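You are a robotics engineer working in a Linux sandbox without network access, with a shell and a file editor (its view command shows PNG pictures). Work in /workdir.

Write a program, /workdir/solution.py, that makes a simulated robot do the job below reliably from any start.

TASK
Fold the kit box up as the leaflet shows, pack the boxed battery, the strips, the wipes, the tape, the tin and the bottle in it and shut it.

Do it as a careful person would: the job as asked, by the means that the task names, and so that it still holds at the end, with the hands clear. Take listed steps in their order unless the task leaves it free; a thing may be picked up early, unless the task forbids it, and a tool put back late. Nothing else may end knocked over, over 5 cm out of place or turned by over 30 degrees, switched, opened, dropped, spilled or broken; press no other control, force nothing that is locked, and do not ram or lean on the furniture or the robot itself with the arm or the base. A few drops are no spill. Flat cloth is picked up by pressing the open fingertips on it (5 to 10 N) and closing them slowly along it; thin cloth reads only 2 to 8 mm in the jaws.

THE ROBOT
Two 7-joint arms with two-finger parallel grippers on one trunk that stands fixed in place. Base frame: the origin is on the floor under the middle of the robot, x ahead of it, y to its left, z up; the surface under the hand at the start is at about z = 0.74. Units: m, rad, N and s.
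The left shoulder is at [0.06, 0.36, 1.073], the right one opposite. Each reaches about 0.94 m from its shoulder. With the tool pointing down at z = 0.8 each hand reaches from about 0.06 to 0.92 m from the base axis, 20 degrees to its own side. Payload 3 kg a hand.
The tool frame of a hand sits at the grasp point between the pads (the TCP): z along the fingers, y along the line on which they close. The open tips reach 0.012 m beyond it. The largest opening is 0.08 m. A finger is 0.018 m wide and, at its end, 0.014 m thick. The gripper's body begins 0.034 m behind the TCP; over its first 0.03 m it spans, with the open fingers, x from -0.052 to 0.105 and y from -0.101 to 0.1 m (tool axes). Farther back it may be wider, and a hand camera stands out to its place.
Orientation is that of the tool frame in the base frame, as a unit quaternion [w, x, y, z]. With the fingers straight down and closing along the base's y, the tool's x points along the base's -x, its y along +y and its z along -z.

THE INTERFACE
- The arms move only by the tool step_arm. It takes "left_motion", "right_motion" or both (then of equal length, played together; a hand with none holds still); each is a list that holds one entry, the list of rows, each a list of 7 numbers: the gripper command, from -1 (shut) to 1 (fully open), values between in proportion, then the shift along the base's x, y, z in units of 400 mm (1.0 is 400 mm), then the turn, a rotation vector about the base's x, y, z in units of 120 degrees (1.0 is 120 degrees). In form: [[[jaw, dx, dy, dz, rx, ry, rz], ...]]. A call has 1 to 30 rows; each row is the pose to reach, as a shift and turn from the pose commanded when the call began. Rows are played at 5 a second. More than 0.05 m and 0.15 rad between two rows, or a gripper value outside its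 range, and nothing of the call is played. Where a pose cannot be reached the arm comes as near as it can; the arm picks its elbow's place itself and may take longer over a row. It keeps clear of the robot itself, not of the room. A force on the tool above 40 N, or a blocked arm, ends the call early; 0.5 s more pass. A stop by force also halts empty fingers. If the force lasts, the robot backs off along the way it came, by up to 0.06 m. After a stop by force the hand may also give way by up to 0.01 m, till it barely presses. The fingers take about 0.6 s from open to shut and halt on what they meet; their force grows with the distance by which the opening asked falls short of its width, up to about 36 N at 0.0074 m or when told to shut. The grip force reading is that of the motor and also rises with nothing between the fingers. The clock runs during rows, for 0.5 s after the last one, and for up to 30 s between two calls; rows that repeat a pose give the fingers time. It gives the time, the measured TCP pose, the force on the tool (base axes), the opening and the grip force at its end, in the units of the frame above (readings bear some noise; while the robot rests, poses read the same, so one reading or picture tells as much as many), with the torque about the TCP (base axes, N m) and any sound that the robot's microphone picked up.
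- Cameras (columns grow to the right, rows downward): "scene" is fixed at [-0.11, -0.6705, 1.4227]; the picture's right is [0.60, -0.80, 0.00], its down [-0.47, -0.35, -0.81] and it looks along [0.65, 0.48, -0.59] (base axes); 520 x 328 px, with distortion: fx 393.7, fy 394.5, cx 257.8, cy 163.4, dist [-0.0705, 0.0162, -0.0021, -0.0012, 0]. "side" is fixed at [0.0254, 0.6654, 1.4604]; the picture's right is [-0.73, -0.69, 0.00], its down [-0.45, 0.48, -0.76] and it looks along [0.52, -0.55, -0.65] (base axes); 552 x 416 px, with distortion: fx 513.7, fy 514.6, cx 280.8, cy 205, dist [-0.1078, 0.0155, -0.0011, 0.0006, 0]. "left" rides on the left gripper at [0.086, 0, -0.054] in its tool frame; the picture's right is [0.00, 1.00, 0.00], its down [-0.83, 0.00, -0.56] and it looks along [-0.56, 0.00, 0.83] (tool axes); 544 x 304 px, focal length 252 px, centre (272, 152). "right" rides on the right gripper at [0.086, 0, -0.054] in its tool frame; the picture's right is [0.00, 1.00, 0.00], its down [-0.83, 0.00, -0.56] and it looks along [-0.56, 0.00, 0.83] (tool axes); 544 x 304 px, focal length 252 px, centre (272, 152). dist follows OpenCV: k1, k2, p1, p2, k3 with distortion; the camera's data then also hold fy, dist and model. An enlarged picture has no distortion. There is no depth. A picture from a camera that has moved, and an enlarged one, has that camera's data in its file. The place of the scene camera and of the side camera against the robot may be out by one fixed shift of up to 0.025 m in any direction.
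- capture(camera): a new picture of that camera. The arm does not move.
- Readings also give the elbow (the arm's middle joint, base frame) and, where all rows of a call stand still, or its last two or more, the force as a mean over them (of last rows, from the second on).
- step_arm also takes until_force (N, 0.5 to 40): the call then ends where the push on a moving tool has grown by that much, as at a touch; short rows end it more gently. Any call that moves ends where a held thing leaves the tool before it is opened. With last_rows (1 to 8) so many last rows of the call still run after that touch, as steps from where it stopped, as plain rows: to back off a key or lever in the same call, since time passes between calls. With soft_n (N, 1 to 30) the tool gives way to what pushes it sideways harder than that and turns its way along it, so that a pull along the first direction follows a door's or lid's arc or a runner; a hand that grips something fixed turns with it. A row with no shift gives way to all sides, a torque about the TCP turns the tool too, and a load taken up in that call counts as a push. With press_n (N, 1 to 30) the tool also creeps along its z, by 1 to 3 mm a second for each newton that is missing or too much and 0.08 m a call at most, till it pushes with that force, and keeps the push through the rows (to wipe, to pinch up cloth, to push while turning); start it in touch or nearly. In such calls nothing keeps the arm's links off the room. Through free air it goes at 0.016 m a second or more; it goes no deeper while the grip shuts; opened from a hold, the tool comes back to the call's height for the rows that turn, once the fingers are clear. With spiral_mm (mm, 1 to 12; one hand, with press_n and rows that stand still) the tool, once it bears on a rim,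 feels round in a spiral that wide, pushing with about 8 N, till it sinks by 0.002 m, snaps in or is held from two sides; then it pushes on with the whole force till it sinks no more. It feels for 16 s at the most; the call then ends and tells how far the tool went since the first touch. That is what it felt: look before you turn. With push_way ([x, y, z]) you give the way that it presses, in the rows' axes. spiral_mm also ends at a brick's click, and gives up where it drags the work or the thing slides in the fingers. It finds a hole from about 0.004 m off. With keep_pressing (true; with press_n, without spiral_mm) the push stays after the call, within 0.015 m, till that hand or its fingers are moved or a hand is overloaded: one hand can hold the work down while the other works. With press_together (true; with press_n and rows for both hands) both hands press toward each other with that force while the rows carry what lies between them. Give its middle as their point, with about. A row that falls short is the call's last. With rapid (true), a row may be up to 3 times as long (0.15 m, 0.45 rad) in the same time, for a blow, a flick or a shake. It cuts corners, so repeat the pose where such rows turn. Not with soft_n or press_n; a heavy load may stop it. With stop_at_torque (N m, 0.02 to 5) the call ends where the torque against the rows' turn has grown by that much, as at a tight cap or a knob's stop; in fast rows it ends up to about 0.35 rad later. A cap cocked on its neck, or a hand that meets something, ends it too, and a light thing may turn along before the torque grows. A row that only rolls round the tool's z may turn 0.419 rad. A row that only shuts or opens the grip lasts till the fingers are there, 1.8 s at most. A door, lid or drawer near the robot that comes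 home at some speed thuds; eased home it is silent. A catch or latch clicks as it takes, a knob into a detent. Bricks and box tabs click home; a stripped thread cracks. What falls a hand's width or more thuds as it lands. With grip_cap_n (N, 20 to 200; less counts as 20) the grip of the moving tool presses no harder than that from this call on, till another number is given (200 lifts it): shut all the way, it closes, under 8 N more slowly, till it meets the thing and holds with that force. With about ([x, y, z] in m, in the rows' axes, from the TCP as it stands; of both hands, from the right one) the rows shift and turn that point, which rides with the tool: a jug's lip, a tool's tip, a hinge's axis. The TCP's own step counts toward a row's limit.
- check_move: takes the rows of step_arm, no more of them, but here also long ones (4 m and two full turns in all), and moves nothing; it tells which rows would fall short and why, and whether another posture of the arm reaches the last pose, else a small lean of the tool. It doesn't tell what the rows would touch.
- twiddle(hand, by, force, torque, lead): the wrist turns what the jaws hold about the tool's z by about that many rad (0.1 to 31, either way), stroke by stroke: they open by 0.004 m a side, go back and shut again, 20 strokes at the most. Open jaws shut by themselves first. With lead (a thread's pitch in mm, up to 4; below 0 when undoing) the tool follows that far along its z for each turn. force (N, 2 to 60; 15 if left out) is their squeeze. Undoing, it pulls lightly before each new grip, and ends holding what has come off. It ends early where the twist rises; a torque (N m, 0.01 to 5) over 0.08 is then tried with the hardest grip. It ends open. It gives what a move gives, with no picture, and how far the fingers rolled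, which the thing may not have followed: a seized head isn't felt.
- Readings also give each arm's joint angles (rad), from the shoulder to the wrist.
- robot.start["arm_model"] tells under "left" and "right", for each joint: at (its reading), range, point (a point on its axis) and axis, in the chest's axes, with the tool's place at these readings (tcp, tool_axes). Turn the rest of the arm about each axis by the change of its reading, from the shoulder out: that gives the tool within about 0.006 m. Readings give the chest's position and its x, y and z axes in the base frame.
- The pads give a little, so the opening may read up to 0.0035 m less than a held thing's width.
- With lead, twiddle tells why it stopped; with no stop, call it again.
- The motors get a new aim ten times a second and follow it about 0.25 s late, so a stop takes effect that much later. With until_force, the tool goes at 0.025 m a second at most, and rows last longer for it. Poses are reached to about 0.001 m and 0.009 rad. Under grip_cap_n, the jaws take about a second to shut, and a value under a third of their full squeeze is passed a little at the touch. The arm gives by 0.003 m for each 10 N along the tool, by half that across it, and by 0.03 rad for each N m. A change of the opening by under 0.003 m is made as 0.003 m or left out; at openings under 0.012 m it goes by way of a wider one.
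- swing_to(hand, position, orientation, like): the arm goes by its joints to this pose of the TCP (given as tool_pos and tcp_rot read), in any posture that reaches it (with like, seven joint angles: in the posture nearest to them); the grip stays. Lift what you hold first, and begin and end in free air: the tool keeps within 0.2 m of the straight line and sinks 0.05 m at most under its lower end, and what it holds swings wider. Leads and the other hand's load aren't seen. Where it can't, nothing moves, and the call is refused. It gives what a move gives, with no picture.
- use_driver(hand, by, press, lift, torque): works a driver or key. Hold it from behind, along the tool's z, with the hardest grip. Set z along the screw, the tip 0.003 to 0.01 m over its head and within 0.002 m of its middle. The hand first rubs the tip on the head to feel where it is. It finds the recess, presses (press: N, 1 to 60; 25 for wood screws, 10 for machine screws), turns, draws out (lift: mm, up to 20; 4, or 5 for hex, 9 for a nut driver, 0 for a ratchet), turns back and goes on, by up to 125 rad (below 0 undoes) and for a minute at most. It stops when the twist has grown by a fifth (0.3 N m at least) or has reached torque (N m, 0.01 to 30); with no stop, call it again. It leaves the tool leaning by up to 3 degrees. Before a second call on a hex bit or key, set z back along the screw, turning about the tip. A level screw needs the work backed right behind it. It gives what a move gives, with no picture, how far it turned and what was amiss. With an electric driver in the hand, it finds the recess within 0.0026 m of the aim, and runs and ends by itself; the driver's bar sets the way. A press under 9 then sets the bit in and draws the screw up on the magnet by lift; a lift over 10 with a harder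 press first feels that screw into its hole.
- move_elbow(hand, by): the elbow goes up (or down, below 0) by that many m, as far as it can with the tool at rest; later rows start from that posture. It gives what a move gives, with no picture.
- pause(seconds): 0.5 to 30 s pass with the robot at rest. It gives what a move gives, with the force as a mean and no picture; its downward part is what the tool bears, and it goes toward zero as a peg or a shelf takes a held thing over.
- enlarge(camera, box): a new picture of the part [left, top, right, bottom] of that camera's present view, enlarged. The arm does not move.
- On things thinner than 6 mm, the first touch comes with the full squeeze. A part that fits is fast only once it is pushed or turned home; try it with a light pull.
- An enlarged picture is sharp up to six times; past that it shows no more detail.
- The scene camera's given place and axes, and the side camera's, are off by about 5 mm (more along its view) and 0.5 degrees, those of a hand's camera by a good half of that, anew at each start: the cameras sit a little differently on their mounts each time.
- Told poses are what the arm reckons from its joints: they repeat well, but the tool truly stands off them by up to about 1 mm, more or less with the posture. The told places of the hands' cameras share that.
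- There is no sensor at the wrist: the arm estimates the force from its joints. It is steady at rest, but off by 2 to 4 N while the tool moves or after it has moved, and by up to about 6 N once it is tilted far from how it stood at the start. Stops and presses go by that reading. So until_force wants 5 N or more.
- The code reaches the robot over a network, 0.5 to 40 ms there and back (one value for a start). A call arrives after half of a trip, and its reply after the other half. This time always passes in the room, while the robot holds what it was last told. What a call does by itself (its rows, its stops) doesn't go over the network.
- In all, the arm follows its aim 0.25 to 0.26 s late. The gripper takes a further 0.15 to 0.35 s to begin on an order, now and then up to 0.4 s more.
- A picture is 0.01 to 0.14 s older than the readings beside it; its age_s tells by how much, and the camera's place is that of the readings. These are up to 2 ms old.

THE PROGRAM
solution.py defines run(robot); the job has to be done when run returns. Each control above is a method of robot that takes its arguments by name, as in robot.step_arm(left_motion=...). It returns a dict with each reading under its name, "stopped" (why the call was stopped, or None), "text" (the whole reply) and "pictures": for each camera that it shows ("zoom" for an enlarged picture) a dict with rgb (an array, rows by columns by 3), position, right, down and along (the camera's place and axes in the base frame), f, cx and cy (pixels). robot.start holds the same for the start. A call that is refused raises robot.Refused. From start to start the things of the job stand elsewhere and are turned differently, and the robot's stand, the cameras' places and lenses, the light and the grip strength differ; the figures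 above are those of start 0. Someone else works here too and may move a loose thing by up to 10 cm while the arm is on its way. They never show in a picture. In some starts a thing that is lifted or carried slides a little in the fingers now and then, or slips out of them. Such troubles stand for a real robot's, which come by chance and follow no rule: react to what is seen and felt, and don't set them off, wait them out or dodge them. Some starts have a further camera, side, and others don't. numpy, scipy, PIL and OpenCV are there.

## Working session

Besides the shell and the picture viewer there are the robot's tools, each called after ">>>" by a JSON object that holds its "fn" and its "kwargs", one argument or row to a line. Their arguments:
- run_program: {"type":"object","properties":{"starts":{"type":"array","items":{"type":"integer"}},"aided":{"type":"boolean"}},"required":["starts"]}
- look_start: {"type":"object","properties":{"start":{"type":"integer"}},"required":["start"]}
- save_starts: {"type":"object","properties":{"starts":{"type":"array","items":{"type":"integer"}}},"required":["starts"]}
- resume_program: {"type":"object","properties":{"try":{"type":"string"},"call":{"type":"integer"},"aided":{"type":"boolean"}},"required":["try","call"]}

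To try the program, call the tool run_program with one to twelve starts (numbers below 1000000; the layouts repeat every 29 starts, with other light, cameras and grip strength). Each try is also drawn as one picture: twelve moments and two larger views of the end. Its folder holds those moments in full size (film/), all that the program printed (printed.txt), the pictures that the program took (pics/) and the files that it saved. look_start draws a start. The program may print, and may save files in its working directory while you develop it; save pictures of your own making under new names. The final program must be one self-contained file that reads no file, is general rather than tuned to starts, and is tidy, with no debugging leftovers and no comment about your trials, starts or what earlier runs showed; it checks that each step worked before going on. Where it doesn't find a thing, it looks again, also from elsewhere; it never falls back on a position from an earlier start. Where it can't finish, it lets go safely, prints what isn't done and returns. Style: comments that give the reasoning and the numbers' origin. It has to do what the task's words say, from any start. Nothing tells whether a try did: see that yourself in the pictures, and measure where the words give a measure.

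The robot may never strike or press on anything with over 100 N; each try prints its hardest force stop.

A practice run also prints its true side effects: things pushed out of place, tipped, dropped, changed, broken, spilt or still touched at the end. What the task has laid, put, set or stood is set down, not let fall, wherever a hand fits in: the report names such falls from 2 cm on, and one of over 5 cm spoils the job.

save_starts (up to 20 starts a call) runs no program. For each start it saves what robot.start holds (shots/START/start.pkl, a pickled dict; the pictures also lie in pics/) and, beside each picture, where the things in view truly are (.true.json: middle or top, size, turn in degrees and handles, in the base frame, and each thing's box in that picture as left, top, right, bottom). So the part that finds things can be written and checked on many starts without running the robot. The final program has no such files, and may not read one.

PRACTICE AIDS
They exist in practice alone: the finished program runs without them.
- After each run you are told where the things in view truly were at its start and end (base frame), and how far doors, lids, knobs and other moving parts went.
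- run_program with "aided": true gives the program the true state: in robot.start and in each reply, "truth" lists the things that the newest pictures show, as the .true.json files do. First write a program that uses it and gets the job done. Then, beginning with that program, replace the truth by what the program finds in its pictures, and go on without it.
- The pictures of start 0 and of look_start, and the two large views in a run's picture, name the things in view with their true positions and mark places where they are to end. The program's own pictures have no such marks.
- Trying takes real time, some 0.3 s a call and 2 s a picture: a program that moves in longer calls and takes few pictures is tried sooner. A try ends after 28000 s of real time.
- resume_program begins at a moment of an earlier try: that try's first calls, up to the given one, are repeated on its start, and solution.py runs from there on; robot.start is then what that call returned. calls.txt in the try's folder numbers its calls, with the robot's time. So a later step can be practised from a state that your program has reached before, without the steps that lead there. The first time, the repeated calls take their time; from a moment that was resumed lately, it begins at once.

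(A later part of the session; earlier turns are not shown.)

>>> {"fn": "run_program", "kwargs": {
  "starts": [126,116,120,94,93,105,100,109],
  "aided": true
}}

```text
start 126: the program ran to its end; ended at 1094 s after 617 calls; force stops 1, the hardest at 40 N; side effects: none; picture: runs/068_start126/film.png
truly, at the start (base frame, m): kit box middle [0.471, -0.076, 0.741], turned -174.0 degrees; boxed battery middle [0.339, 0.248, 0.748], turned 20.0 degrees; kit box inside top [0.471, -0.078, 0.743], turned -174.0 degrees; strips middle [0.426, -0.597, 0.748], turned 134.0 degrees; wipes middle [0.453, 0.233, 0.749], turned 148.0 degrees; tape middle [0.448, -0.504, 0.75], turned -108.0 degrees; tin middle [0.605, 0.198, 0.749], turned 109.0 degrees; bottle middle [0.571, -0.525, 0.749], turned -150.0 degrees; kit box right lid wing middle [0.375, -0.315, 0.741], turned to 0.0 degrees (shut 90.0, open 0.0); kit box lid middle [0.495, -0.298, 0.741], turned to 0.0 degrees (shut 90.0, open 0.0); kit box right back ear middle [0.352, -0.204, 0.741], turned to 0.0 degrees (shut 90.0, open 0.0); kit box lid flap middle [0.507, -0.402, 0.741], turned to 0.0 degrees (shut 90.0, open 0.0); kit box back wall middle [0.483, -0.19, 0.741], turned to -0.0 degrees (shut 90.0, open 0.0); kit box wall top middle [0.455, 0.066, 0.741], turned to -0.0 degrees (shut 90.0, open 0.0); kit box front wall middle [0.458, 0.037, 0.741], turned to -0.0 degrees (shut 90.0, open 0.0); kit box inner wall middle [0.452, 0.093, 0.741], turned to -0.0 degrees (shut 90.0, open 0.0)
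truly, at the end (base frame, m): kit box middle [0.454, 0.084, 0.741], turned -176.0 degrees; boxed battery middle [0.492, 0.112, 0.751], turned 3.0 degrees; kit box inside top [0.455, 0.082, 0.743], turned -176.0 degrees; strips middle [0.462, 0.042, 0.751], turned -85.0 degrees; wipes middle [0.404, 0.075, 0.752], turned -177.0 degrees; tape middle [0.398, 0.129, 0.753], turned -14.0 degrees; bottle middle [0.516, 0.05, 0.752], turned -85.0 degrees; kit box wall top middle [0.449, 0.17, 0.791], turned to 90.9 degrees (shut 90.0, open 0.0); kit box right front ear middle [0.372, 0.165, 0.766], turned to 89.6 degrees (shut 90.0, open 0.0); kit box lid flap middle [0.449, 0.162, 0.771], turned to 87.8 degrees (shut 90.0, open 0.0); kit box front wall middle [0.449, 0.173, 0.767], turned to 89.4 degrees (shut 90.0, open 0.0); kit box right lid wing middle [0.353, 0.074, 0.772], turned to 91.1 degrees (shut 90.0, open 0.0); kit box inner wall middle [0.449, 0.166, 0.767], turned to 88.3 degrees (shut 90.0, open 0.0); kit box lid middle [0.455, 0.077, 0.791], turned to 91.9 degrees (shut 90.0, open 0.0); kit box right side middle [0.348, 0.077, 0.767], turned to 90.5 degrees (shut 90.0, open 0.0); kit box right back ear middle [0.382, -0.004, 0.766], turned to 95.4 degrees (shut 90.0, open 0.0)
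truly, parts that move: kit box right lid wing turns from 90 (shut) to 0 (open) degrees: 0 at the start, 0 to 162.3 on the way, 91.1 at the end; kit box lid turns from 90 (shut) to 0 (open) degrees: 0 at the start, -1.1 to 91.9 on the way, 91.9 at the end; kit box right back ear turns from 90 (shut) to 0 (open) degrees: 0 at the start, -46.6 to 167 on the way, 95.4 at the end; kit box lid flap turns from 90 (shut) to 0 (open) degrees: 0 at the start, 0 to 128.7 on the way, 87.8 at the end; kit box back wall turns from 90 (shut) to 0 (open) degrees: -0 at the start, -1.5 to 90.8 on the way, 89.4 at the end; kit box wall top turns from 90 (shut) to 0 (open) degrees: -0 at the start, -1 to 97.9 on the way, 90.9 at the end; kit box front wall turns from 90 (shut) to 0 (open) degrees: -0 at the start, -1.3 to 91.5 on the way, 89.4 at the end; kit box inner wall turns from 90 (shut) to 0 (open) degrees: -0 at the start, -0.6 to 107 on the way, 88.3 at the end

start 116: the program ran to its end; ended at 788 s after 467 calls; force stops 4, the hardest at 40 N; side effects: none; picture: runs/068_start116/film.png
truly, at the start (base frame, m): kit box middle [0.446, -0.032, 0.741], turned -158.0 degrees; boxed battery middle [0.569, 0.376, 0.748], turned -137.0 degrees; kit box inside top [0.446, -0.034, 0.743], turned -158.0 degrees; strips middle [0.537, -0.457, 0.748], turned -13.0 degrees; wipes middle [0.529, 0.225, 0.749], turned -56.0 degrees; tape middle [0.355, -0.427, 0.75], turned -60.0 degrees; tin middle [0.647, 0.205, 0.749], turned 153.0 degrees; bottle middle [0.628, -0.455, 0.749], turned -126.0 degrees; kit box left front ear middle [0.524, 0.124, 0.741], turned to -0.0 degrees (shut 90.0, open 0.0); kit box left side middle [0.568, 0.018, 0.741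], turned to 0.0 degrees (shut 90.0, open 0.0); kit box lid flap middle [0.569, -0.336, 0.741], turned to 0.0 degrees (shut 90.0, open 0.0); kit box left lid wing middle [0.643, -0.196, 0.741], turned to 0.0 degrees (shut 90.0, open 0.0); kit box lid middle [0.53, -0.239, 0.741], turned to 0.0 degrees (shut 90.0, open 0.0); kit box wall top middle [0.392, 0.1, 0.741], turned to -0.0 degrees (shut 90.0, open 0.0); kit box front wall middle [0.403, 0.074, 0.741], turned to -0.0 degrees (shut 90.0, open 0.0); kit box inner wall middle [0.382, 0.126, 0.741], turned to -0.0 degrees (shut 90.0, open 0.0)
truly, at the end (base frame, m): kit box middle [0.453, 0.118, 0.742], turned 178.0 degrees; boxed battery middle [0.569, 0.376, 0.748], turned -137.0 degrees; kit box inside top [0.453, 0.116, 0.743], turned 178.0 degrees; strips middle [0.537, -0.457, 0.748], turned -13.0 degrees; wipes middle [0.608, 0.295, 0.749], turned 0.0 degrees; tape middle [0.355, -0.427, 0.75], turned -60.0 degrees; tin middle [0.647, 0.205, 0.749], turned 153.0 degrees; bottle middle [0.628, -0.455, 0.749], turned -126.0 degrees; kit box wall top middle [0.456, 0.204, 0.791], turned to 91.0 degrees (shut 90.0, open 0.0); kit box left back ear middle [0.53, 0.032, 0.767], turned to 94.3 degrees (shut 90.0, open 0.0); kit box right front ear middle [0.378, 0.206, 0.767], turned to 89.6 degrees (shut 90.0, open 0.0); kit box left lid wing middle [0.548, -0.111, 0.761], turned to 94.3 degrees (shut 90.0, open 0.0); kit box back wall middle [0.45, 0.004, 0.742], turned to -0.1 degrees (shut 90.0, open 0.0); kit box right back ear middle [0.372, 0.036, 0.767], turned to 94.4 degrees (shut 90.0, open 0.0); kit box front wall middle [0.456, 0.207, 0.767], turned to 89.4 degrees (shut 90.0, open 0.0); kit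 box inner wall middle [0.456, 0.2, 0.767], turned to 88.2 degrees (shut 90.0, open 0.0)
truly, parts that move: kit box left front ear turns from 90 (shut) to 0 (open) degrees: -0 at the start, -23.6 to 150.3 on the way, 89.6 at the end; kit box left side turns from 90 (shut) to 0 (open) degrees: 0 at the start, 0 to 144.7 on the way, 89.4 at the end; kit box lid flap turns from 90 (shut) to 0 (open) degrees: 0 at the start, 0 to 130.3 on the way, 75.8 at the end; kit box left lid wing turns from 90 (shut) to 0 (open) degrees: 0 at the start, 0 to 160.1 on the way, 94.3 at the end; kit box lid turns from 90 (shut) to 0 (open) degrees: 0 at the start, -0.1 to 1.4 on the way, 0.1 at the end; kit box wall top turns from 90 (shut) to 0 (open) degrees: -0 at the start, -0.3 to 97.8 on the way, 91 at the end; kit box front wall turns from 90 (shut) to 0 (open) degrees: -0 at the start, -1 to 91 on the way, 89.4 at the end; kit box inner wall turns from 90 (shut) to 0 (open) degrees: -0 at the start, -2.4 to 100 on the way, 88.2 at the end
Stopped because out of reach. Not done: back, battery, strips, wipes, tape, tin, bottle, count, lid

start 120: the program ran to its end; ended at 949 s after 515 calls; force stops 1, the hardest at 40 N; side effects: none; picture: runs/068_start120/film.png
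truly, at the start (base frame, m): kit box middle [0.655, 0.051, 0.741], turned 32.0 degrees; boxed battery middle [0.612, 0.437, 0.748], turned -43.0 degrees; kit box inside top [0.654, 0.052, 0.743], turned 32.0 degrees; strips middle [0.799, -0.278, 0.748], turned -91.0 degrees; wipes middle [0.73, 0.357, 0.749], turned -114.0 degrees; tape middle [0.611, -0.301, 0.75], turned 176.0 degrees; tin middle [0.819, 0.348, 0.749], turned -170.0 degrees; bottle middle [0.569, -0.4, 0.749], turned 76.0 degrees; kit box left front ear middle [0.603, -0.116, 0.741], turned to -0.0 degrees (shut 90.0, open 0.0); kit box lid middle [0.538, 0.241, 0.741], turned to -0.0 degrees (shut 90.0, open 0.0); kit box left lid wing middle [0.433, 0.181, 0.741], turned to 0.0 degrees (shut 90.0, open 0.0); kit box left side middle [0.543, -0.018, 0.741], turned to 0.0 degrees (shut 90.0, open 0.0); kit box lid flap middle [0.484, 0.33, 0.741], turned to 0.0 degrees (shut 90.0, open 0.0); kit box back wall middle [0.595, 0.148, 0.741], turned to -0.0 degrees (shut 90.0, open 0.0); kit box right lid wing middle [0.64, 0.308, 0.741], turned to 0.0 degrees (shut 90.0, open 0.0); kit box left back ear middle [0.483, 0.079, 0.741], turned to 0.0 degrees (shut 90.0, open 0.0)
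truly, at the end (base frame, m): kit box middle [0.601, -0.062, 0.741], turned -1.0 degrees; boxed battery middle [0.639, -0.089, 0.751], turned 0.0 degrees; wipes middle [0.55, -0.055, 0.752], turned 179.0 degrees; tape middle [0.545, -0.109, 0.753], turned -95.0 degrees; tin middle [0.548, -0.007, 0.752], turned 99.0 degrees; bottle middle [0.66, -0.022, 0.752], turned 89.0 degrees; kit box wall top middle [0.6, -0.148, 0.792], turned to 88.9 degrees (shut 90.0, open 0.0); kit box left front ear middle [0.522, -0.147, 0.767], turned to 89.6 degrees (shut 90.0, open 0.0); kit box lid flap middle [0.6, -0.14, 0.77], turned to 87.9 degrees (shut 90.0, open 0.0); kit box front wall middle [0.6, -0.151, 0.767], turned to 89.4 degrees (shut 90.0, open 0.0); kit box left lid wing middle [0.499, -0.057, 0.772], turned to 89.4 degrees (shut 90.0, open 0.0); kit box inner wall middle [0.6, -0.144, 0.767], turned to 90.3 degrees (shut 90.0, open 0.0); kit box lid middle [0.601, -0.056, 0.791], turned to 91.9 degrees (shut 90.0, open 0.0); kit box left side middle [0.494, -0.06, 0.767], turned to 89.4 degrees (shut 90.0, open 0.0); kit box left back ear middle [0.524, 0.022, 0.767], turned to 96.0 degrees (shut 90.0, open 0.0); kit box back wall middle [0.603, 0.028, 0.767], turned to 88.3 degrees (shut 90.0, open 0.0)
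truly, parts that move: kit box left front ear turns from 90 (shut) to 0 (open) degrees: -0 at the start, -35 to 151.2 on the way, 89.6 at the end; kit box lid turns from 90 (shut) to 0 (open) degrees: -0 at the start, -1.2 to 91.9 on the way, 91.9 at the end; kit box left lid wing turns from 90 (shut) to 0 (open) degrees: 0 at the start, -0.2 to 165.6 on the way, 89.4 at the end; kit box left side turns from 90 (shut) to 0 (open) degrees: 0 at the start, 0 to 148.4 on the way, 89.4 at the end; kit box lid flap turns from 90 (shut) to 0 (open) degrees: 0 at the start, 0 to 129 on the way, 87.9 at the end; kit box back wall turns from 90 (shut) to 0 (open) degrees: -0 at the start, -1 to 90.8 on the way, 88.3 at the end; kit box right lid wing turns from 90 (shut) to 0 (open) degrees: 0 at the start, -0.1 to 160.2 on the way, 94.2 at the end; kit box left back ear turns from 90 (shut) to 0 (open) degrees: 0 at the start, -15.7 to 165 on the way, 96 at the end

start 94: the program ran to its end; ended at 1021 s after 555 calls; force stops 2, the hardest at 54 N; side effects: none; picture: runs/068_start94/film.png
truly, at the start (base frame, m): kit box middle [0.634, -0.064, 0.741], turned 12.0 degrees; boxed battery middle [0.499, 0.341, 0.748], turned -179.0 degrees; kit box inside top [0.633, -0.062, 0.743], turned 12.0 degrees; strips middle [0.649, -0.42, 0.748], turned -175.0 degrees; wipes middle [0.85, 0.395, 0.749], turned -130.0 degrees; tape middle [0.473, -0.42, 0.75], turned 83.0 degrees; tin middle [0.625, 0.399, 0.749], turned 147.0 degrees; bottle middle [0.508, -0.31, 0.749], turned 119.0 degrees; kit box inner wall middle [0.669, -0.231, 0.741], turned to -0.0 degrees (shut 90.0, open 0.0); kit box wall top middle [0.663, -0.204, 0.741], turned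 to -0.0 degrees (shut 90.0, open 0.0); kit box front wall middle [0.657, -0.176, 0.741], turned to -0.0 degrees (shut 90.0, open 0.0); kit box lid middle [0.588, 0.155, 0.741], turned to 0.0 degrees (shut 90.0, open 0.0); kit box left front ear middle [0.528, -0.203, 0.741], turned to -0.0 degrees (shut 90.0, open 0.0); kit box lid flap middle [0.567, 0.257, 0.741], turned to 0.0 degrees (shut 90.0, open 0.0); kit box left lid wing middle [0.469, 0.133, 0.741], turned to 0.0 degrees (shut 90.0, open 0.0); kit box right lid wing middle [0.706, 0.183, 0.741], turned to 0.0 degrees (shut 90.0, open 0.0)
truly, at the end (base frame, m): kit box middle [0.57, -0.067, 0.741], turned -3.0 degrees; boxed battery middle [0.609, -0.096, 0.751], turned 176.0 degrees; kit box inside top [0.57, -0.065, 0.743], turned -3.0 degrees; strips middle [0.578, -0.029, 0.751], turned -94.0 degrees; wipes middle [0.52, -0.06, 0.752], turned 177.0 degrees; tape middle [0.516, -0.113, 0.753], turned 170.0 degrees; tin middle [0.519, -0.016, 0.752], turned 54.0 degrees; bottle middle [0.633, -0.037, 0.752], turned -90.0 degrees; kit box wall top middle [0.565, -0.153, 0.792], turned to 90.0 degrees (shut 90.0, open 0.0); kit box left front ear middle [0.488, -0.148, 0.766], turned to 89.6 degrees (shut 90.0, open 0.0); kit box lid flap middle [0.566, -0.145, 0.771], turned to 87.7 degrees (shut 90.0, open 0.0); kit box front wall middle [0.565, -0.156, 0.767], turned to 89.4 degrees (shut 90.0, open 0.0); kit box inner wall middle [0.565, -0.149, 0.767], turned to 89.2 degrees (shut 90.0, open 0.0); kit box left lid wing middle [0.469, -0.057, 0.772], turned to 92.0 degrees (shut 90.0, open 0.0); kit box lid middle [0.571, -0.06, 0.792], turned to 92.1 degrees (shut 90.0, open 0.0); kit box left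 side middle [0.464, -0.061, 0.767], turned to 91.1 degrees (shut 90.0, open 0.0)
truly, parts that move: kit box inner wall turns from 90 (shut) to 0 (open) degrees: -0 at the start, -3.1 to 100.9 on the way, 89.2 at the end; kit box wall top turns from 90 (shut) to 0 (open) degrees: -0 at the start, -0.3 to 98 on the way, 90 at the end; kit box front wall turns from 90 (shut) to 0 (open) degrees: -0 at the start, -1.3 to 91.5 on the way, 89.4 at the end; kit box lid turns from 90 (shut) to 0 (open) degrees: 0 at the start, -1.2 to 92.1 on the way, 92.1 at the end; kit box left front ear turns from 90 (shut) to 0 (open) degrees: -0 at the start, -40.1 to 151.1 on the way, 89.6 at the end; kit box lid flap turns from 90 (shut) to 0 (open) degrees: 0 at the start, 0 to 127.1 on the way, 87.7 at the end; kit box left lid wing turns from 90 (shut) to 0 (open) degrees: 0 at the start, 0 to 161.1 on the way, 92 at the end; kit box right lid wing turns from 90 (shut) to 0 (open) degrees: 0 at the start, 0 to 158.4 on the way, 93.1 at the end

start 93: the program ran to its end; ended at 592 s after 344 calls; force stops 2, the hardest at 40 N; side effects: none; picture: runs/068_start93/film.png
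truly, at the start (base frame, m): kit box middle [0.384, 0.058, 0.741], turned -173.0 degrees; boxed battery middle [0.395, 0.381, 0.748], turned 59.0 degrees; kit box inside top [0.385, 0.056, 0.743], turned -173.0 degrees; strips middle [0.531, -0.32, 0.748], turned -177.0 degrees; wipes middle [0.555, 0.391, 0.749], turned -144.0 degrees; tape middle [0.284, -0.386, 0.75], turned -44.0 degrees; tin middle [0.615, 0.3, 0.749], turned -176.0 degrees; bottle middle [0.575, -0.405, 0.749], turned -44.0 degrees; box leaflet middle [0.721, -0.103, 0.873], turned -97.0 degrees; kit box left lid wing middle [0.531, -0.153, 0.741], turned to 0.0 degrees (shut 90.0, open 0.0); kit box left back ear middle [0.528, -0.04, 0.741], turned to 0.0 degrees (shut 90.0, open 0.0); kit box left front ear middle [0.502, 0.187, 0.741], turned to -0.0 degrees (shut 90.0, open 0.0); kit box lid middle [0.41, -0.164, 0.741], turned to 0.0 degrees (shut 90.0, open 0.0); kit box lid flap middle [0.422, -0.268, 0.741], turned to 0.0 degrees (shut 90.0, open 0.0); kit box left side middle [0.515, 0.073, 0.741], turned to 0.0 degrees (shut 90.0, open 0.0); kit box back wall middle [0.398, -0.056, 0.741], turned to -0.0 degrees (shut 90.0, open 0.0)
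truly, at the end (base frame, m): kit box middle [0.427, 0.107, 0.742], turned 175.0 degrees; boxed battery middle [0.395, 0.381, 0.748], turned 59.0 degrees; kit box inside top [0.427, 0.105, 0.743], turned 175.0 degrees; strips middle [0.531, -0.32, 0.748], turned -177.0 degrees; wipes middle [0.555, 0.391, 0.749], turned -144.0 degrees; tape middle [0.284, -0.386, 0.75], turned -44.0 degrees; tin middle [0.615, 0.3, 0.749], turned -176.0 degrees; bottle middle [0.575, -0.405, 0.749], turned -44.0 degrees; kit box wall top middle [0.435, 0.192, 0.791], turned to 92.5 degrees (shut 90.0, open 0.0); kit box right front ear middle [0.358, 0.2, 0.767], turned to 89.6 degrees (shut 90.0, open 0.0); kit box right lid wing middle [0.303, -0.109, 0.761], turned to 88.0 degrees (shut 90.0, open 0.0); kit box front wall middle [0.436, 0.196, 0.767], turned to 89.4 degrees (shut 90.0, open 0.0); kit box inner wall middle [0.435, 0.189, 0.767], turned to 86.7 degrees (shut 90.0, open 0.0); kit box right side middle [0.321, 0.117, 0.767], turned to 89.5 degrees (shut 90.0, open 0.0); kit box lid flap middle [0.397, -0.204, 0.761], turned to 74.6 degrees (shut 90.0, open 0.0); kit box right back ear middle [0.34, 0.028, 0.767], turned to 88.8 degrees (shut 90.0, open 0.0)
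truly, parts that move: kit box left lid wing turns from 90 (shut) to 0 (open) degrees: 0 at the start, 0 to 160.1 on the way, 94.4 at the end; kit box left back ear turns from 90 (shut) to 0 (open) degrees: 0 at the start, -10.4 to 151.3 on the way, 88 at the end; kit box left front ear turns from 90 (shut) to 0 (open) degrees: -0 at the start, -25.5 to 148.2 on the way, 89.6 at the end; kit box lid turns from 90 (shut) to 0 (open) degrees: 0 at the start, -0.1 to 1 on the way, 0.1 at the end; kit box lid flap turns from 90 (shut) to 0 (open) degrees: 0 at the start, 0 to 128.3 on the way, 74.6 at the end; kit box left side turns from 90 (shut) to 0 (open) degrees: 0 at the start, 0 to 145.4 on the way, 89.5 at the end; kit box back wall turns from 90 (shut) to 0 (open) degrees: -0 at the start, -1.2 to 0.5 on the way, -0.1 at the end; kit box inner wall turns from 90 (shut) to 0 (open) degrees: -0 at the start, -1 to 107.2 on the way, 86.7 at the end
Stopped because there is no room to take the bottle. Not done: back, battery, strips, wipes, tape, tin, bottle, count, lid

start 105: the program ran to its end; ended at 110 s after 90 calls; force stops 0; side effects: none; picture: runs/068_start105/film.png
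truly, at the start (base frame, m): kit box middle [0.449, 0.016, 0.741], turned 174.0 degrees; boxed battery middle [0.364, 0.314, 0.748], turned 171.0 degrees; kit box inside top [0.449, 0.014, 0.743], turned 174.0 degrees; strips middle [0.695, -0.348, 0.748], turned 64.0 degrees; wipes middle [0.497, 0.313, 0.749], turned -29.0 degrees; tape middle [0.602, -0.372, 0.75], turned -111.0 degrees; tin middle [0.602, 0.235, 0.749], turned 112.0 degrees; bottle middle [0.31, -0.384, 0.749], turned 39.0 degrees; kit box lid middle [0.425, -0.206, 0.741], turned to 0.0 degrees (shut 90.0, open 0.0); kit box left lid wing middle [0.545, -0.222, 0.741], turned to 0.0 degrees (shut 90.0, open 0.0); kit box back wall middle [0.437, -0.098, 0.741], turned to -0.0 degrees (shut 90.0, open 0.0); kit box left back ear middle [0.567, -0.111, 0.741], turned to 0.0 degrees (shut 90.0, open 0.0); kit box lid flap middle [0.414, -0.31, 0.741], turned to 0.0 degrees (shut 90.0, open 0.0); kit box right lid wing middle [0.304, -0.196, 0.741], turned to 0.0 degrees (shut 90.0, open 0.0); kit box left front ear middle [0.592, 0.116, 0.741], turned to -0.0 degrees (shut 90.0, open 0.0); kit box inner wall middle [0.467, 0.186, 0.741], turned to -0.0 degrees (shut 90.0, open 0.0)
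truly, at the end (base frame, m): kit box middle [0.449, 0.016, 0.741], turned 174.0 degrees; boxed battery middle [0.364, 0.314, 0.748], turned 171.0 degrees; kit box inside top [0.449, 0.014, 0.743], turned 174.0 degrees; strips middle [0.695, -0.348, 0.748], turned 64.0 degrees; wipes middle [0.497, 0.313, 0.749], turned -29.0 degrees; tape middle [0.602, -0.372, 0.75], turned -111.0 degrees; tin middle [0.602, 0.235, 0.749], turned 112.0 degrees; bottle middle [0.31, -0.384, 0.749], turned 39.0 degrees; box leaflet middle [0.782, -0.075, 0.873], turned -92.0 degrees; kit box left lid wing middle [0.545, -0.222, 0.741], turned to 0.0 degrees (shut 90.0, open 0.0); kit box left front ear middle [0.592, 0.116, 0.741], turned to -0.0 degrees (shut 90.0, open 0.0)
truly, parts that move: kit box lid turns from 90 (shut) to 0 (open) degrees: 0 at the start, 0 to 0 on the way, 0 at the end; kit box left lid wing turns from 90 (shut) to 0 (open) degrees: 0 at the start, 0 to 0 on the way, 0 at the end; kit box back wall turns from 90 (shut) to 0 (open) degrees: -0 at the start, -0 to -0 on the way, -0 at the end; kit box left back ear turns from 90 (shut) to 0 (open) degrees: 0 at the start, 0 to 0 on the way, 0 at the end; kit box lid flap turns from 90 (shut) to 0 (open) degrees: 0 at the start, 0 to 0 on the way, 0 at the end; kit box right lid wing turns from 90 (shut) to 0 (open) degrees: 0 at the start, 0 to 0 on the way, 0 at the end; kit box left front ear turns from 90 (shut) to 0 (open) degrees: -0 at the start, -0 to -0 on the way, -0 at the end; kit box inner wall turns from 90 (shut) to 0 (open) degrees: -0 at the start, -0 to -0 on the way, -0 at the end
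Stopped because the blank is not seen at one place in all the pictures. Not done: survey, near side, far side, near front ear, far front ear, near back ear, far back ear, front, flap, near wing, far wing, back, battery, strips, wipes, tape, tin, bottle, count, lid

start 100: the program ran to its end; ended at 1174 s after 633 calls; force stops 7, the hardest at 57 N; side effects: none; picture: runs/068_start100/film.png
truly, at the start (base frame, m): kit box middle [0.539, 0.025, 0.741], turned -157.0 degrees; boxed battery middle [0.667, 0.312, 0.748], turned -70.0 degrees; kit box inside top [0.54, 0.023, 0.743], turned -157.0 degrees; strips middle [0.841, -0.237, 0.748], turned -173.0 degrees; wipes middle [0.487, 0.377, 0.749], turned -10.0 degrees; tape middle [0.461, -0.293, 0.75], turned -123.0 degrees; tin middle [0.527, 0.474, 0.749], turned 70.0 degrees; bottle middle [0.609, -0.38, 0.749], turned 107.0 degrees; kit box left front ear middle [0.615, 0.182, 0.741], turned to -0.0 degrees (shut 90.0, open 0.0); kit box lid middle [0.628, -0.18, 0.741], turned to 0.0 degrees (shut 90.0, open 0.0); kit box back wall middle [0.585, -0.08, 0.741], turned to -0.0 degrees (shut 90.0, open 0.0); kit box right lid wing middle [0.517, -0.231, 0.741], turned to 0.0 degrees (shut 90.0, open 0.0); kit box inner wall middle [0.472, 0.181, 0.741], turned to -0.0 degrees (shut 90.0, open 0.0); kit box lid flap middle [0.669, -0.276, 0.741], turned to 0.0 degrees (shut 90.0, open 0.0); kit box wall top middle [0.483, 0.156, 0.741], turned to -0.0 degrees (shut 90.0, open 0.0); kit box left lid wing middle [0.741, -0.135, 0.741], turned to 0.0 degrees (shut 90.0, open 0.0)
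truly, at the end (base frame, m): kit box middle [0.548, 0.108, 0.741], turned -177.0 degrees; boxed battery middle [0.588, 0.136, 0.751], turned 4.0 degrees; kit box inside top [0.548, 0.106, 0.743], turned -177.0 degrees; strips middle [0.554, 0.066, 0.751], turned -87.0 degrees; wipes middle [0.495, 0.101, 0.752], turned 3.0 degrees; tape middle [0.492, 0.153, 0.753], turned -30.0 degrees; tin middle [0.494, 0.058, 0.752], turned -18.0 degrees; bottle middle [0.609, 0.078, 0.752], turned -86.0 degrees; kit box wall top middle [0.544, 0.194, 0.792], turned to 87.8 degrees (shut 90.0, open 0.0); kit box lid flap middle [0.56, -0.132, 0.897], turned to 75.5 degrees (shut 90.0, open 0.0); kit box front wall middle [0.543, 0.197, 0.767], turned to 89.4 degrees (shut 90.0, open 0.0); kit box inner wall middle [0.544, 0.19, 0.767], turned to 91.4 degrees (shut 90.0, open 0.0); kit box lid middle [0.557, -0.086, 0.819], turned to 29.0 degrees (shut 90.0, open 0.0); kit box left lid wing middle [0.658, -0.069, 0.834], turned to 93.5 degrees (shut 90.0, open 0.0); kit box left front ear middle [0.621, 0.198, 0.767], turned to 89.6 degrees (shut 90.0, open 0.0); kit box right front ear middle [0.466, 0.19, 0.767], turned to 89.6 degrees (shut 90.0, open 0.0)
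truly, parts that move: kit box left front ear turns from 90 (shut) to 0 (open) degrees: -0 at the start, -23.6 to 149.6 on the way, 89.6 at the end; kit box lid turns from 90 (shut) to 0 (open) degrees: 0 at the start, -0.2 to 69 on the way, 29 at the end; kit box back wall turns from 90 (shut) to 0 (open) degrees: -0 at the start, -1.2 to 16 on the way, 11.4 at the end; kit box right lid wing turns from 90 (shut) to 0 (open) degrees: 0 at the start, -0.1 to 163.2 on the way, 85.6 at the end; kit box inner wall turns from 90 (shut) to 0 (open) degrees: -0 at the start, -2.9 to 105.1 on the way, 91.4 at the end; kit box lid flap turns from 90 (shut) to 0 (open) degrees: 0 at the start, 0 to 128.9 on the way, 75.5 at the end; kit box wall top turns from 90 (shut) to 0 (open) degrees: -0 at the start, -0.3 to 97.9 on the way, 87.8 at the end; kit box left lid wing turns from 90 (shut) to 0 (open) degrees: 0 at the start, 0 to 159.8 on the way, 93.5 at the end
Stopped because stopped in row 6 (right hand): the force on the tool passed its limit at 57 N (the readings are from after the stop); the commanded pose is now the measured one. Not done: lid

start 109: the program ran to its end; ended at 690 s after 380 calls; force stops 1, the hardest at 40 N; side effects: none; picture: runs/068_start109/film.png
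truly, at the start (base frame, m): kit box middle [0.55, 0.13, 0.741], turned 142.0 degrees; boxed battery middle [0.643, 0.358, 0.748], turned -24.0 degrees; kit box inside top [0.549, 0.129, 0.743], turned 142.0 degrees; strips middle [0.551, -0.255, 0.748], turned -170.0 degrees; wipes middle [0.849, 0.234, 0.749], turned 141.0 degrees; tape middle [0.504, -0.382, 0.75], turned -46.0 degrees; tin middle [0.811, 0.398, 0.749], turned 88.0 degrees; bottle middle [0.473, -0.239, 0.749], turned -91.0 degrees; kit box left lid wing middle [0.506, -0.123, 0.741], turned to 0.0 degrees (shut 90.0, open 0.0); kit box left back ear middle [0.584, -0.04, 0.741], turned to 0.0 degrees (shut 90.0, open 0.0); kit box lid flap middle [0.348, -0.129, 0.741], turned to 0.0 degrees (shut 90.0, open 0.0); kit box lid middle [0.413, -0.046, 0.741], turned to 0.0 degrees (shut 90.0, open 0.0); kit box back wall middle [0.48, 0.04, 0.741], turned to -0.0 degrees (shut 90.0, open 0.0); kit box left side middle [0.654, 0.049, 0.741], turned to 0.0 degrees (shut 90.0, open 0.0); box leaflet middle [0.88, -0.09, 0.873], turned -102.0 degrees; kit box right lid wing middle [0.315, 0.026, 0.741], turned to 0.0 degrees (shut 90.0, open 0.0)
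truly, at the end (base frame, m): kit box middle [0.526, 0.131, 0.741], turned 175.0 degrees; boxed battery middle [0.643, 0.358, 0.748], turned -24.0 degrees; kit box inside top [0.526, 0.129, 0.743], turned 175.0 degrees; strips middle [0.551, -0.255, 0.748], turned -170.0 degrees; wipes middle [0.849, 0.234, 0.749], turned 141.0 degrees; tape middle [0.504, -0.382, 0.75], turned -46.0 degrees; tin middle [0.811, 0.398, 0.749], turned 88.0 degrees; bottle middle [0.457, -0.3, 0.749], turned -180.0 degrees; kit box wall top middle [0.534, 0.216, 0.792], turned to 90.5 degrees (shut 90.0, open 0.0); kit box left back ear middle [0.597, 0.04, 0.767], turned to 94.6 degrees (shut 90.0, open 0.0); kit box right front ear middle [0.456, 0.223, 0.767], turned to 89.6 degrees (shut 90.0, open 0.0); kit box left lid wing middle [0.605, -0.104, 0.761], turned to 94.3 degrees (shut 90.0, open 0.0); kit box back wall middle [0.515, 0.017, 0.741], turned to 0.0 degrees (shut 90.0, open 0.0); kit box right back ear middle [0.44, 0.055, 0.767], turned to 94.5 degrees (shut 90.0, open 0.0); kit box front wall middle [0.534, 0.22, 0.767], turned to 89.4 degrees (shut 90.0, open 0.0); kit box inner wall middle [0.533, 0.213, 0.767], turned to 88.7 degrees (shut 90.0, open 0.0)
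truly, parts that move: kit box left lid wing turns from 90 (shut) to 0 (open) degrees: 0 at the start, 0 to 160 on the way, 94.3 at the end; kit box left back ear turns from 90 (shut) to 0 (open) degrees: 0 at the start, -9.4 to 158.8 on the way, 94.6 at the end; kit box lid flap turns from 90 (shut) to 0 (open) degrees: 0 at the start, 0 to 126.8 on the way, 73.6 at the end; kit box lid turns from 90 (shut) to 0 (open) degrees: 0 at the start, -0.1 to 0.6 on the way, -0 at the end; kit box back wall turns from 90 (shut) to 0 (open) degrees: -0 at the start, -0.6 to 0.2 on the way, 0 at the end; kit box left side turns from 90 (shut) to 0 (open) degrees: 0 at the start, 0 to 145.1 on the way, 89.4 at the end; kit box right lid wing turns from 90 (shut) to 0 (open) degrees: 0 at the start, -0.2 to 160.1 on the way, 86.3 at the end; kit box right side turns from 90 (shut) to 0 (open) degrees: 0 at the start, 0 to 148.4 on the way, 89.4 at the end
Stopped because out of reach. Not done: back, battery, strips, wipes, tape, tin, bottle, count, lid
```

```bash
cd /workdir; ls; ls dev; cat dev/lg.sh; wc -l dev/*.py
```

```text
dev
pics
runs
shots
solution.py
start0
tmp
allmock.sh
chunks.py
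cm.py
core.py
core_v1.py
data.py
dbg.py
j1.py
job.py
job_v1.py
job_v2a.py
job_v2b.py
l.sh
last.sh
layouts.py
lg.sh
lib0.py
mk.sh
mock.py
mont.py
ortho.py
overview.py
p.py
packopt.py
packopt2.py
piv.py
plan.py
sv.py
t1.py
t10.py
t11.py
t12.py
t13.py
t2.py
t3.py
t4.py
t5.py
t6.py
t7.py
t8.py
t9.py
things.py
tl.py
tt.py
vision.py
x.py
x1.py
x2.py
x3.py
x4.py
x5.py
x6.py
x7.py
xc.py
xc2.py
xw.py
#!/bin/bash
# lg.sh RUN START [from-pattern]
f=$(ls -d /workdir/runs/$1_start$2*|head -1)/log.txt
grep -v '^ *[~^]*$' $f | grep -v '^  File\|^    \|^Traceback' | { if [ -n "$3" ]; then sed -n "/$3/,\$p"; else cat; fi; } | grep -v '^survey\|^ *[0-9-].*])' | cut -c1-190
grep -A1 '^  File' $f | tail -5 | grep '^  File' | sed 's/.*line //' | tr '\n' ' '; echo
    36 dev/chunks.py
    12 dev/cm.py
   247 dev/core.py
   160 dev/core_v1.py
    17 dev/data.py
   108 dev/dbg.py
     9 dev/j1.py
   946 dev/job.py
   304 dev/job_v1.py
   804 dev/job_v2a.py
   845 dev/job_v2b.py
    17 dev/layouts.py
    53 dev/lib0.py
    56 dev/mock.py
    13 dev/mont.py
    23 dev/ortho.py
    11 dev/overview.py
    14 dev/p.py
    49 dev/packopt.py
    49 dev/packopt2.py
    14 dev/piv.py
   127 dev/plan.py
    10 dev/sv.py
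    41 dev/t1.py
     9 dev/t10.py
    14 dev/t11.py
     9 dev/t12.py
    15 dev/t13.py
    10 dev/t2.py
    15 dev/t3.py
    32 dev/t4.py
    12 dev/t5.py
    13 dev/t6.py
    15 dev/t7.py
    25 dev/t8.py
    28 dev/t9.py
   159 dev/things.py
    24 dev/tl.py
     6 dev/tt.py
   252 dev/vision.py
     3 dev/x.py
    17 dev/x1.py
    24 dev/x2.py
    14 dev/x3.py
    21 dev/x4.py
    30 dev/x5.py
    15 dev/x6.py
    12 dev/x7.py
    15 dev/xc.py
    24 dev/xc2.py
     3 dev/xw.py
  4781 total
```

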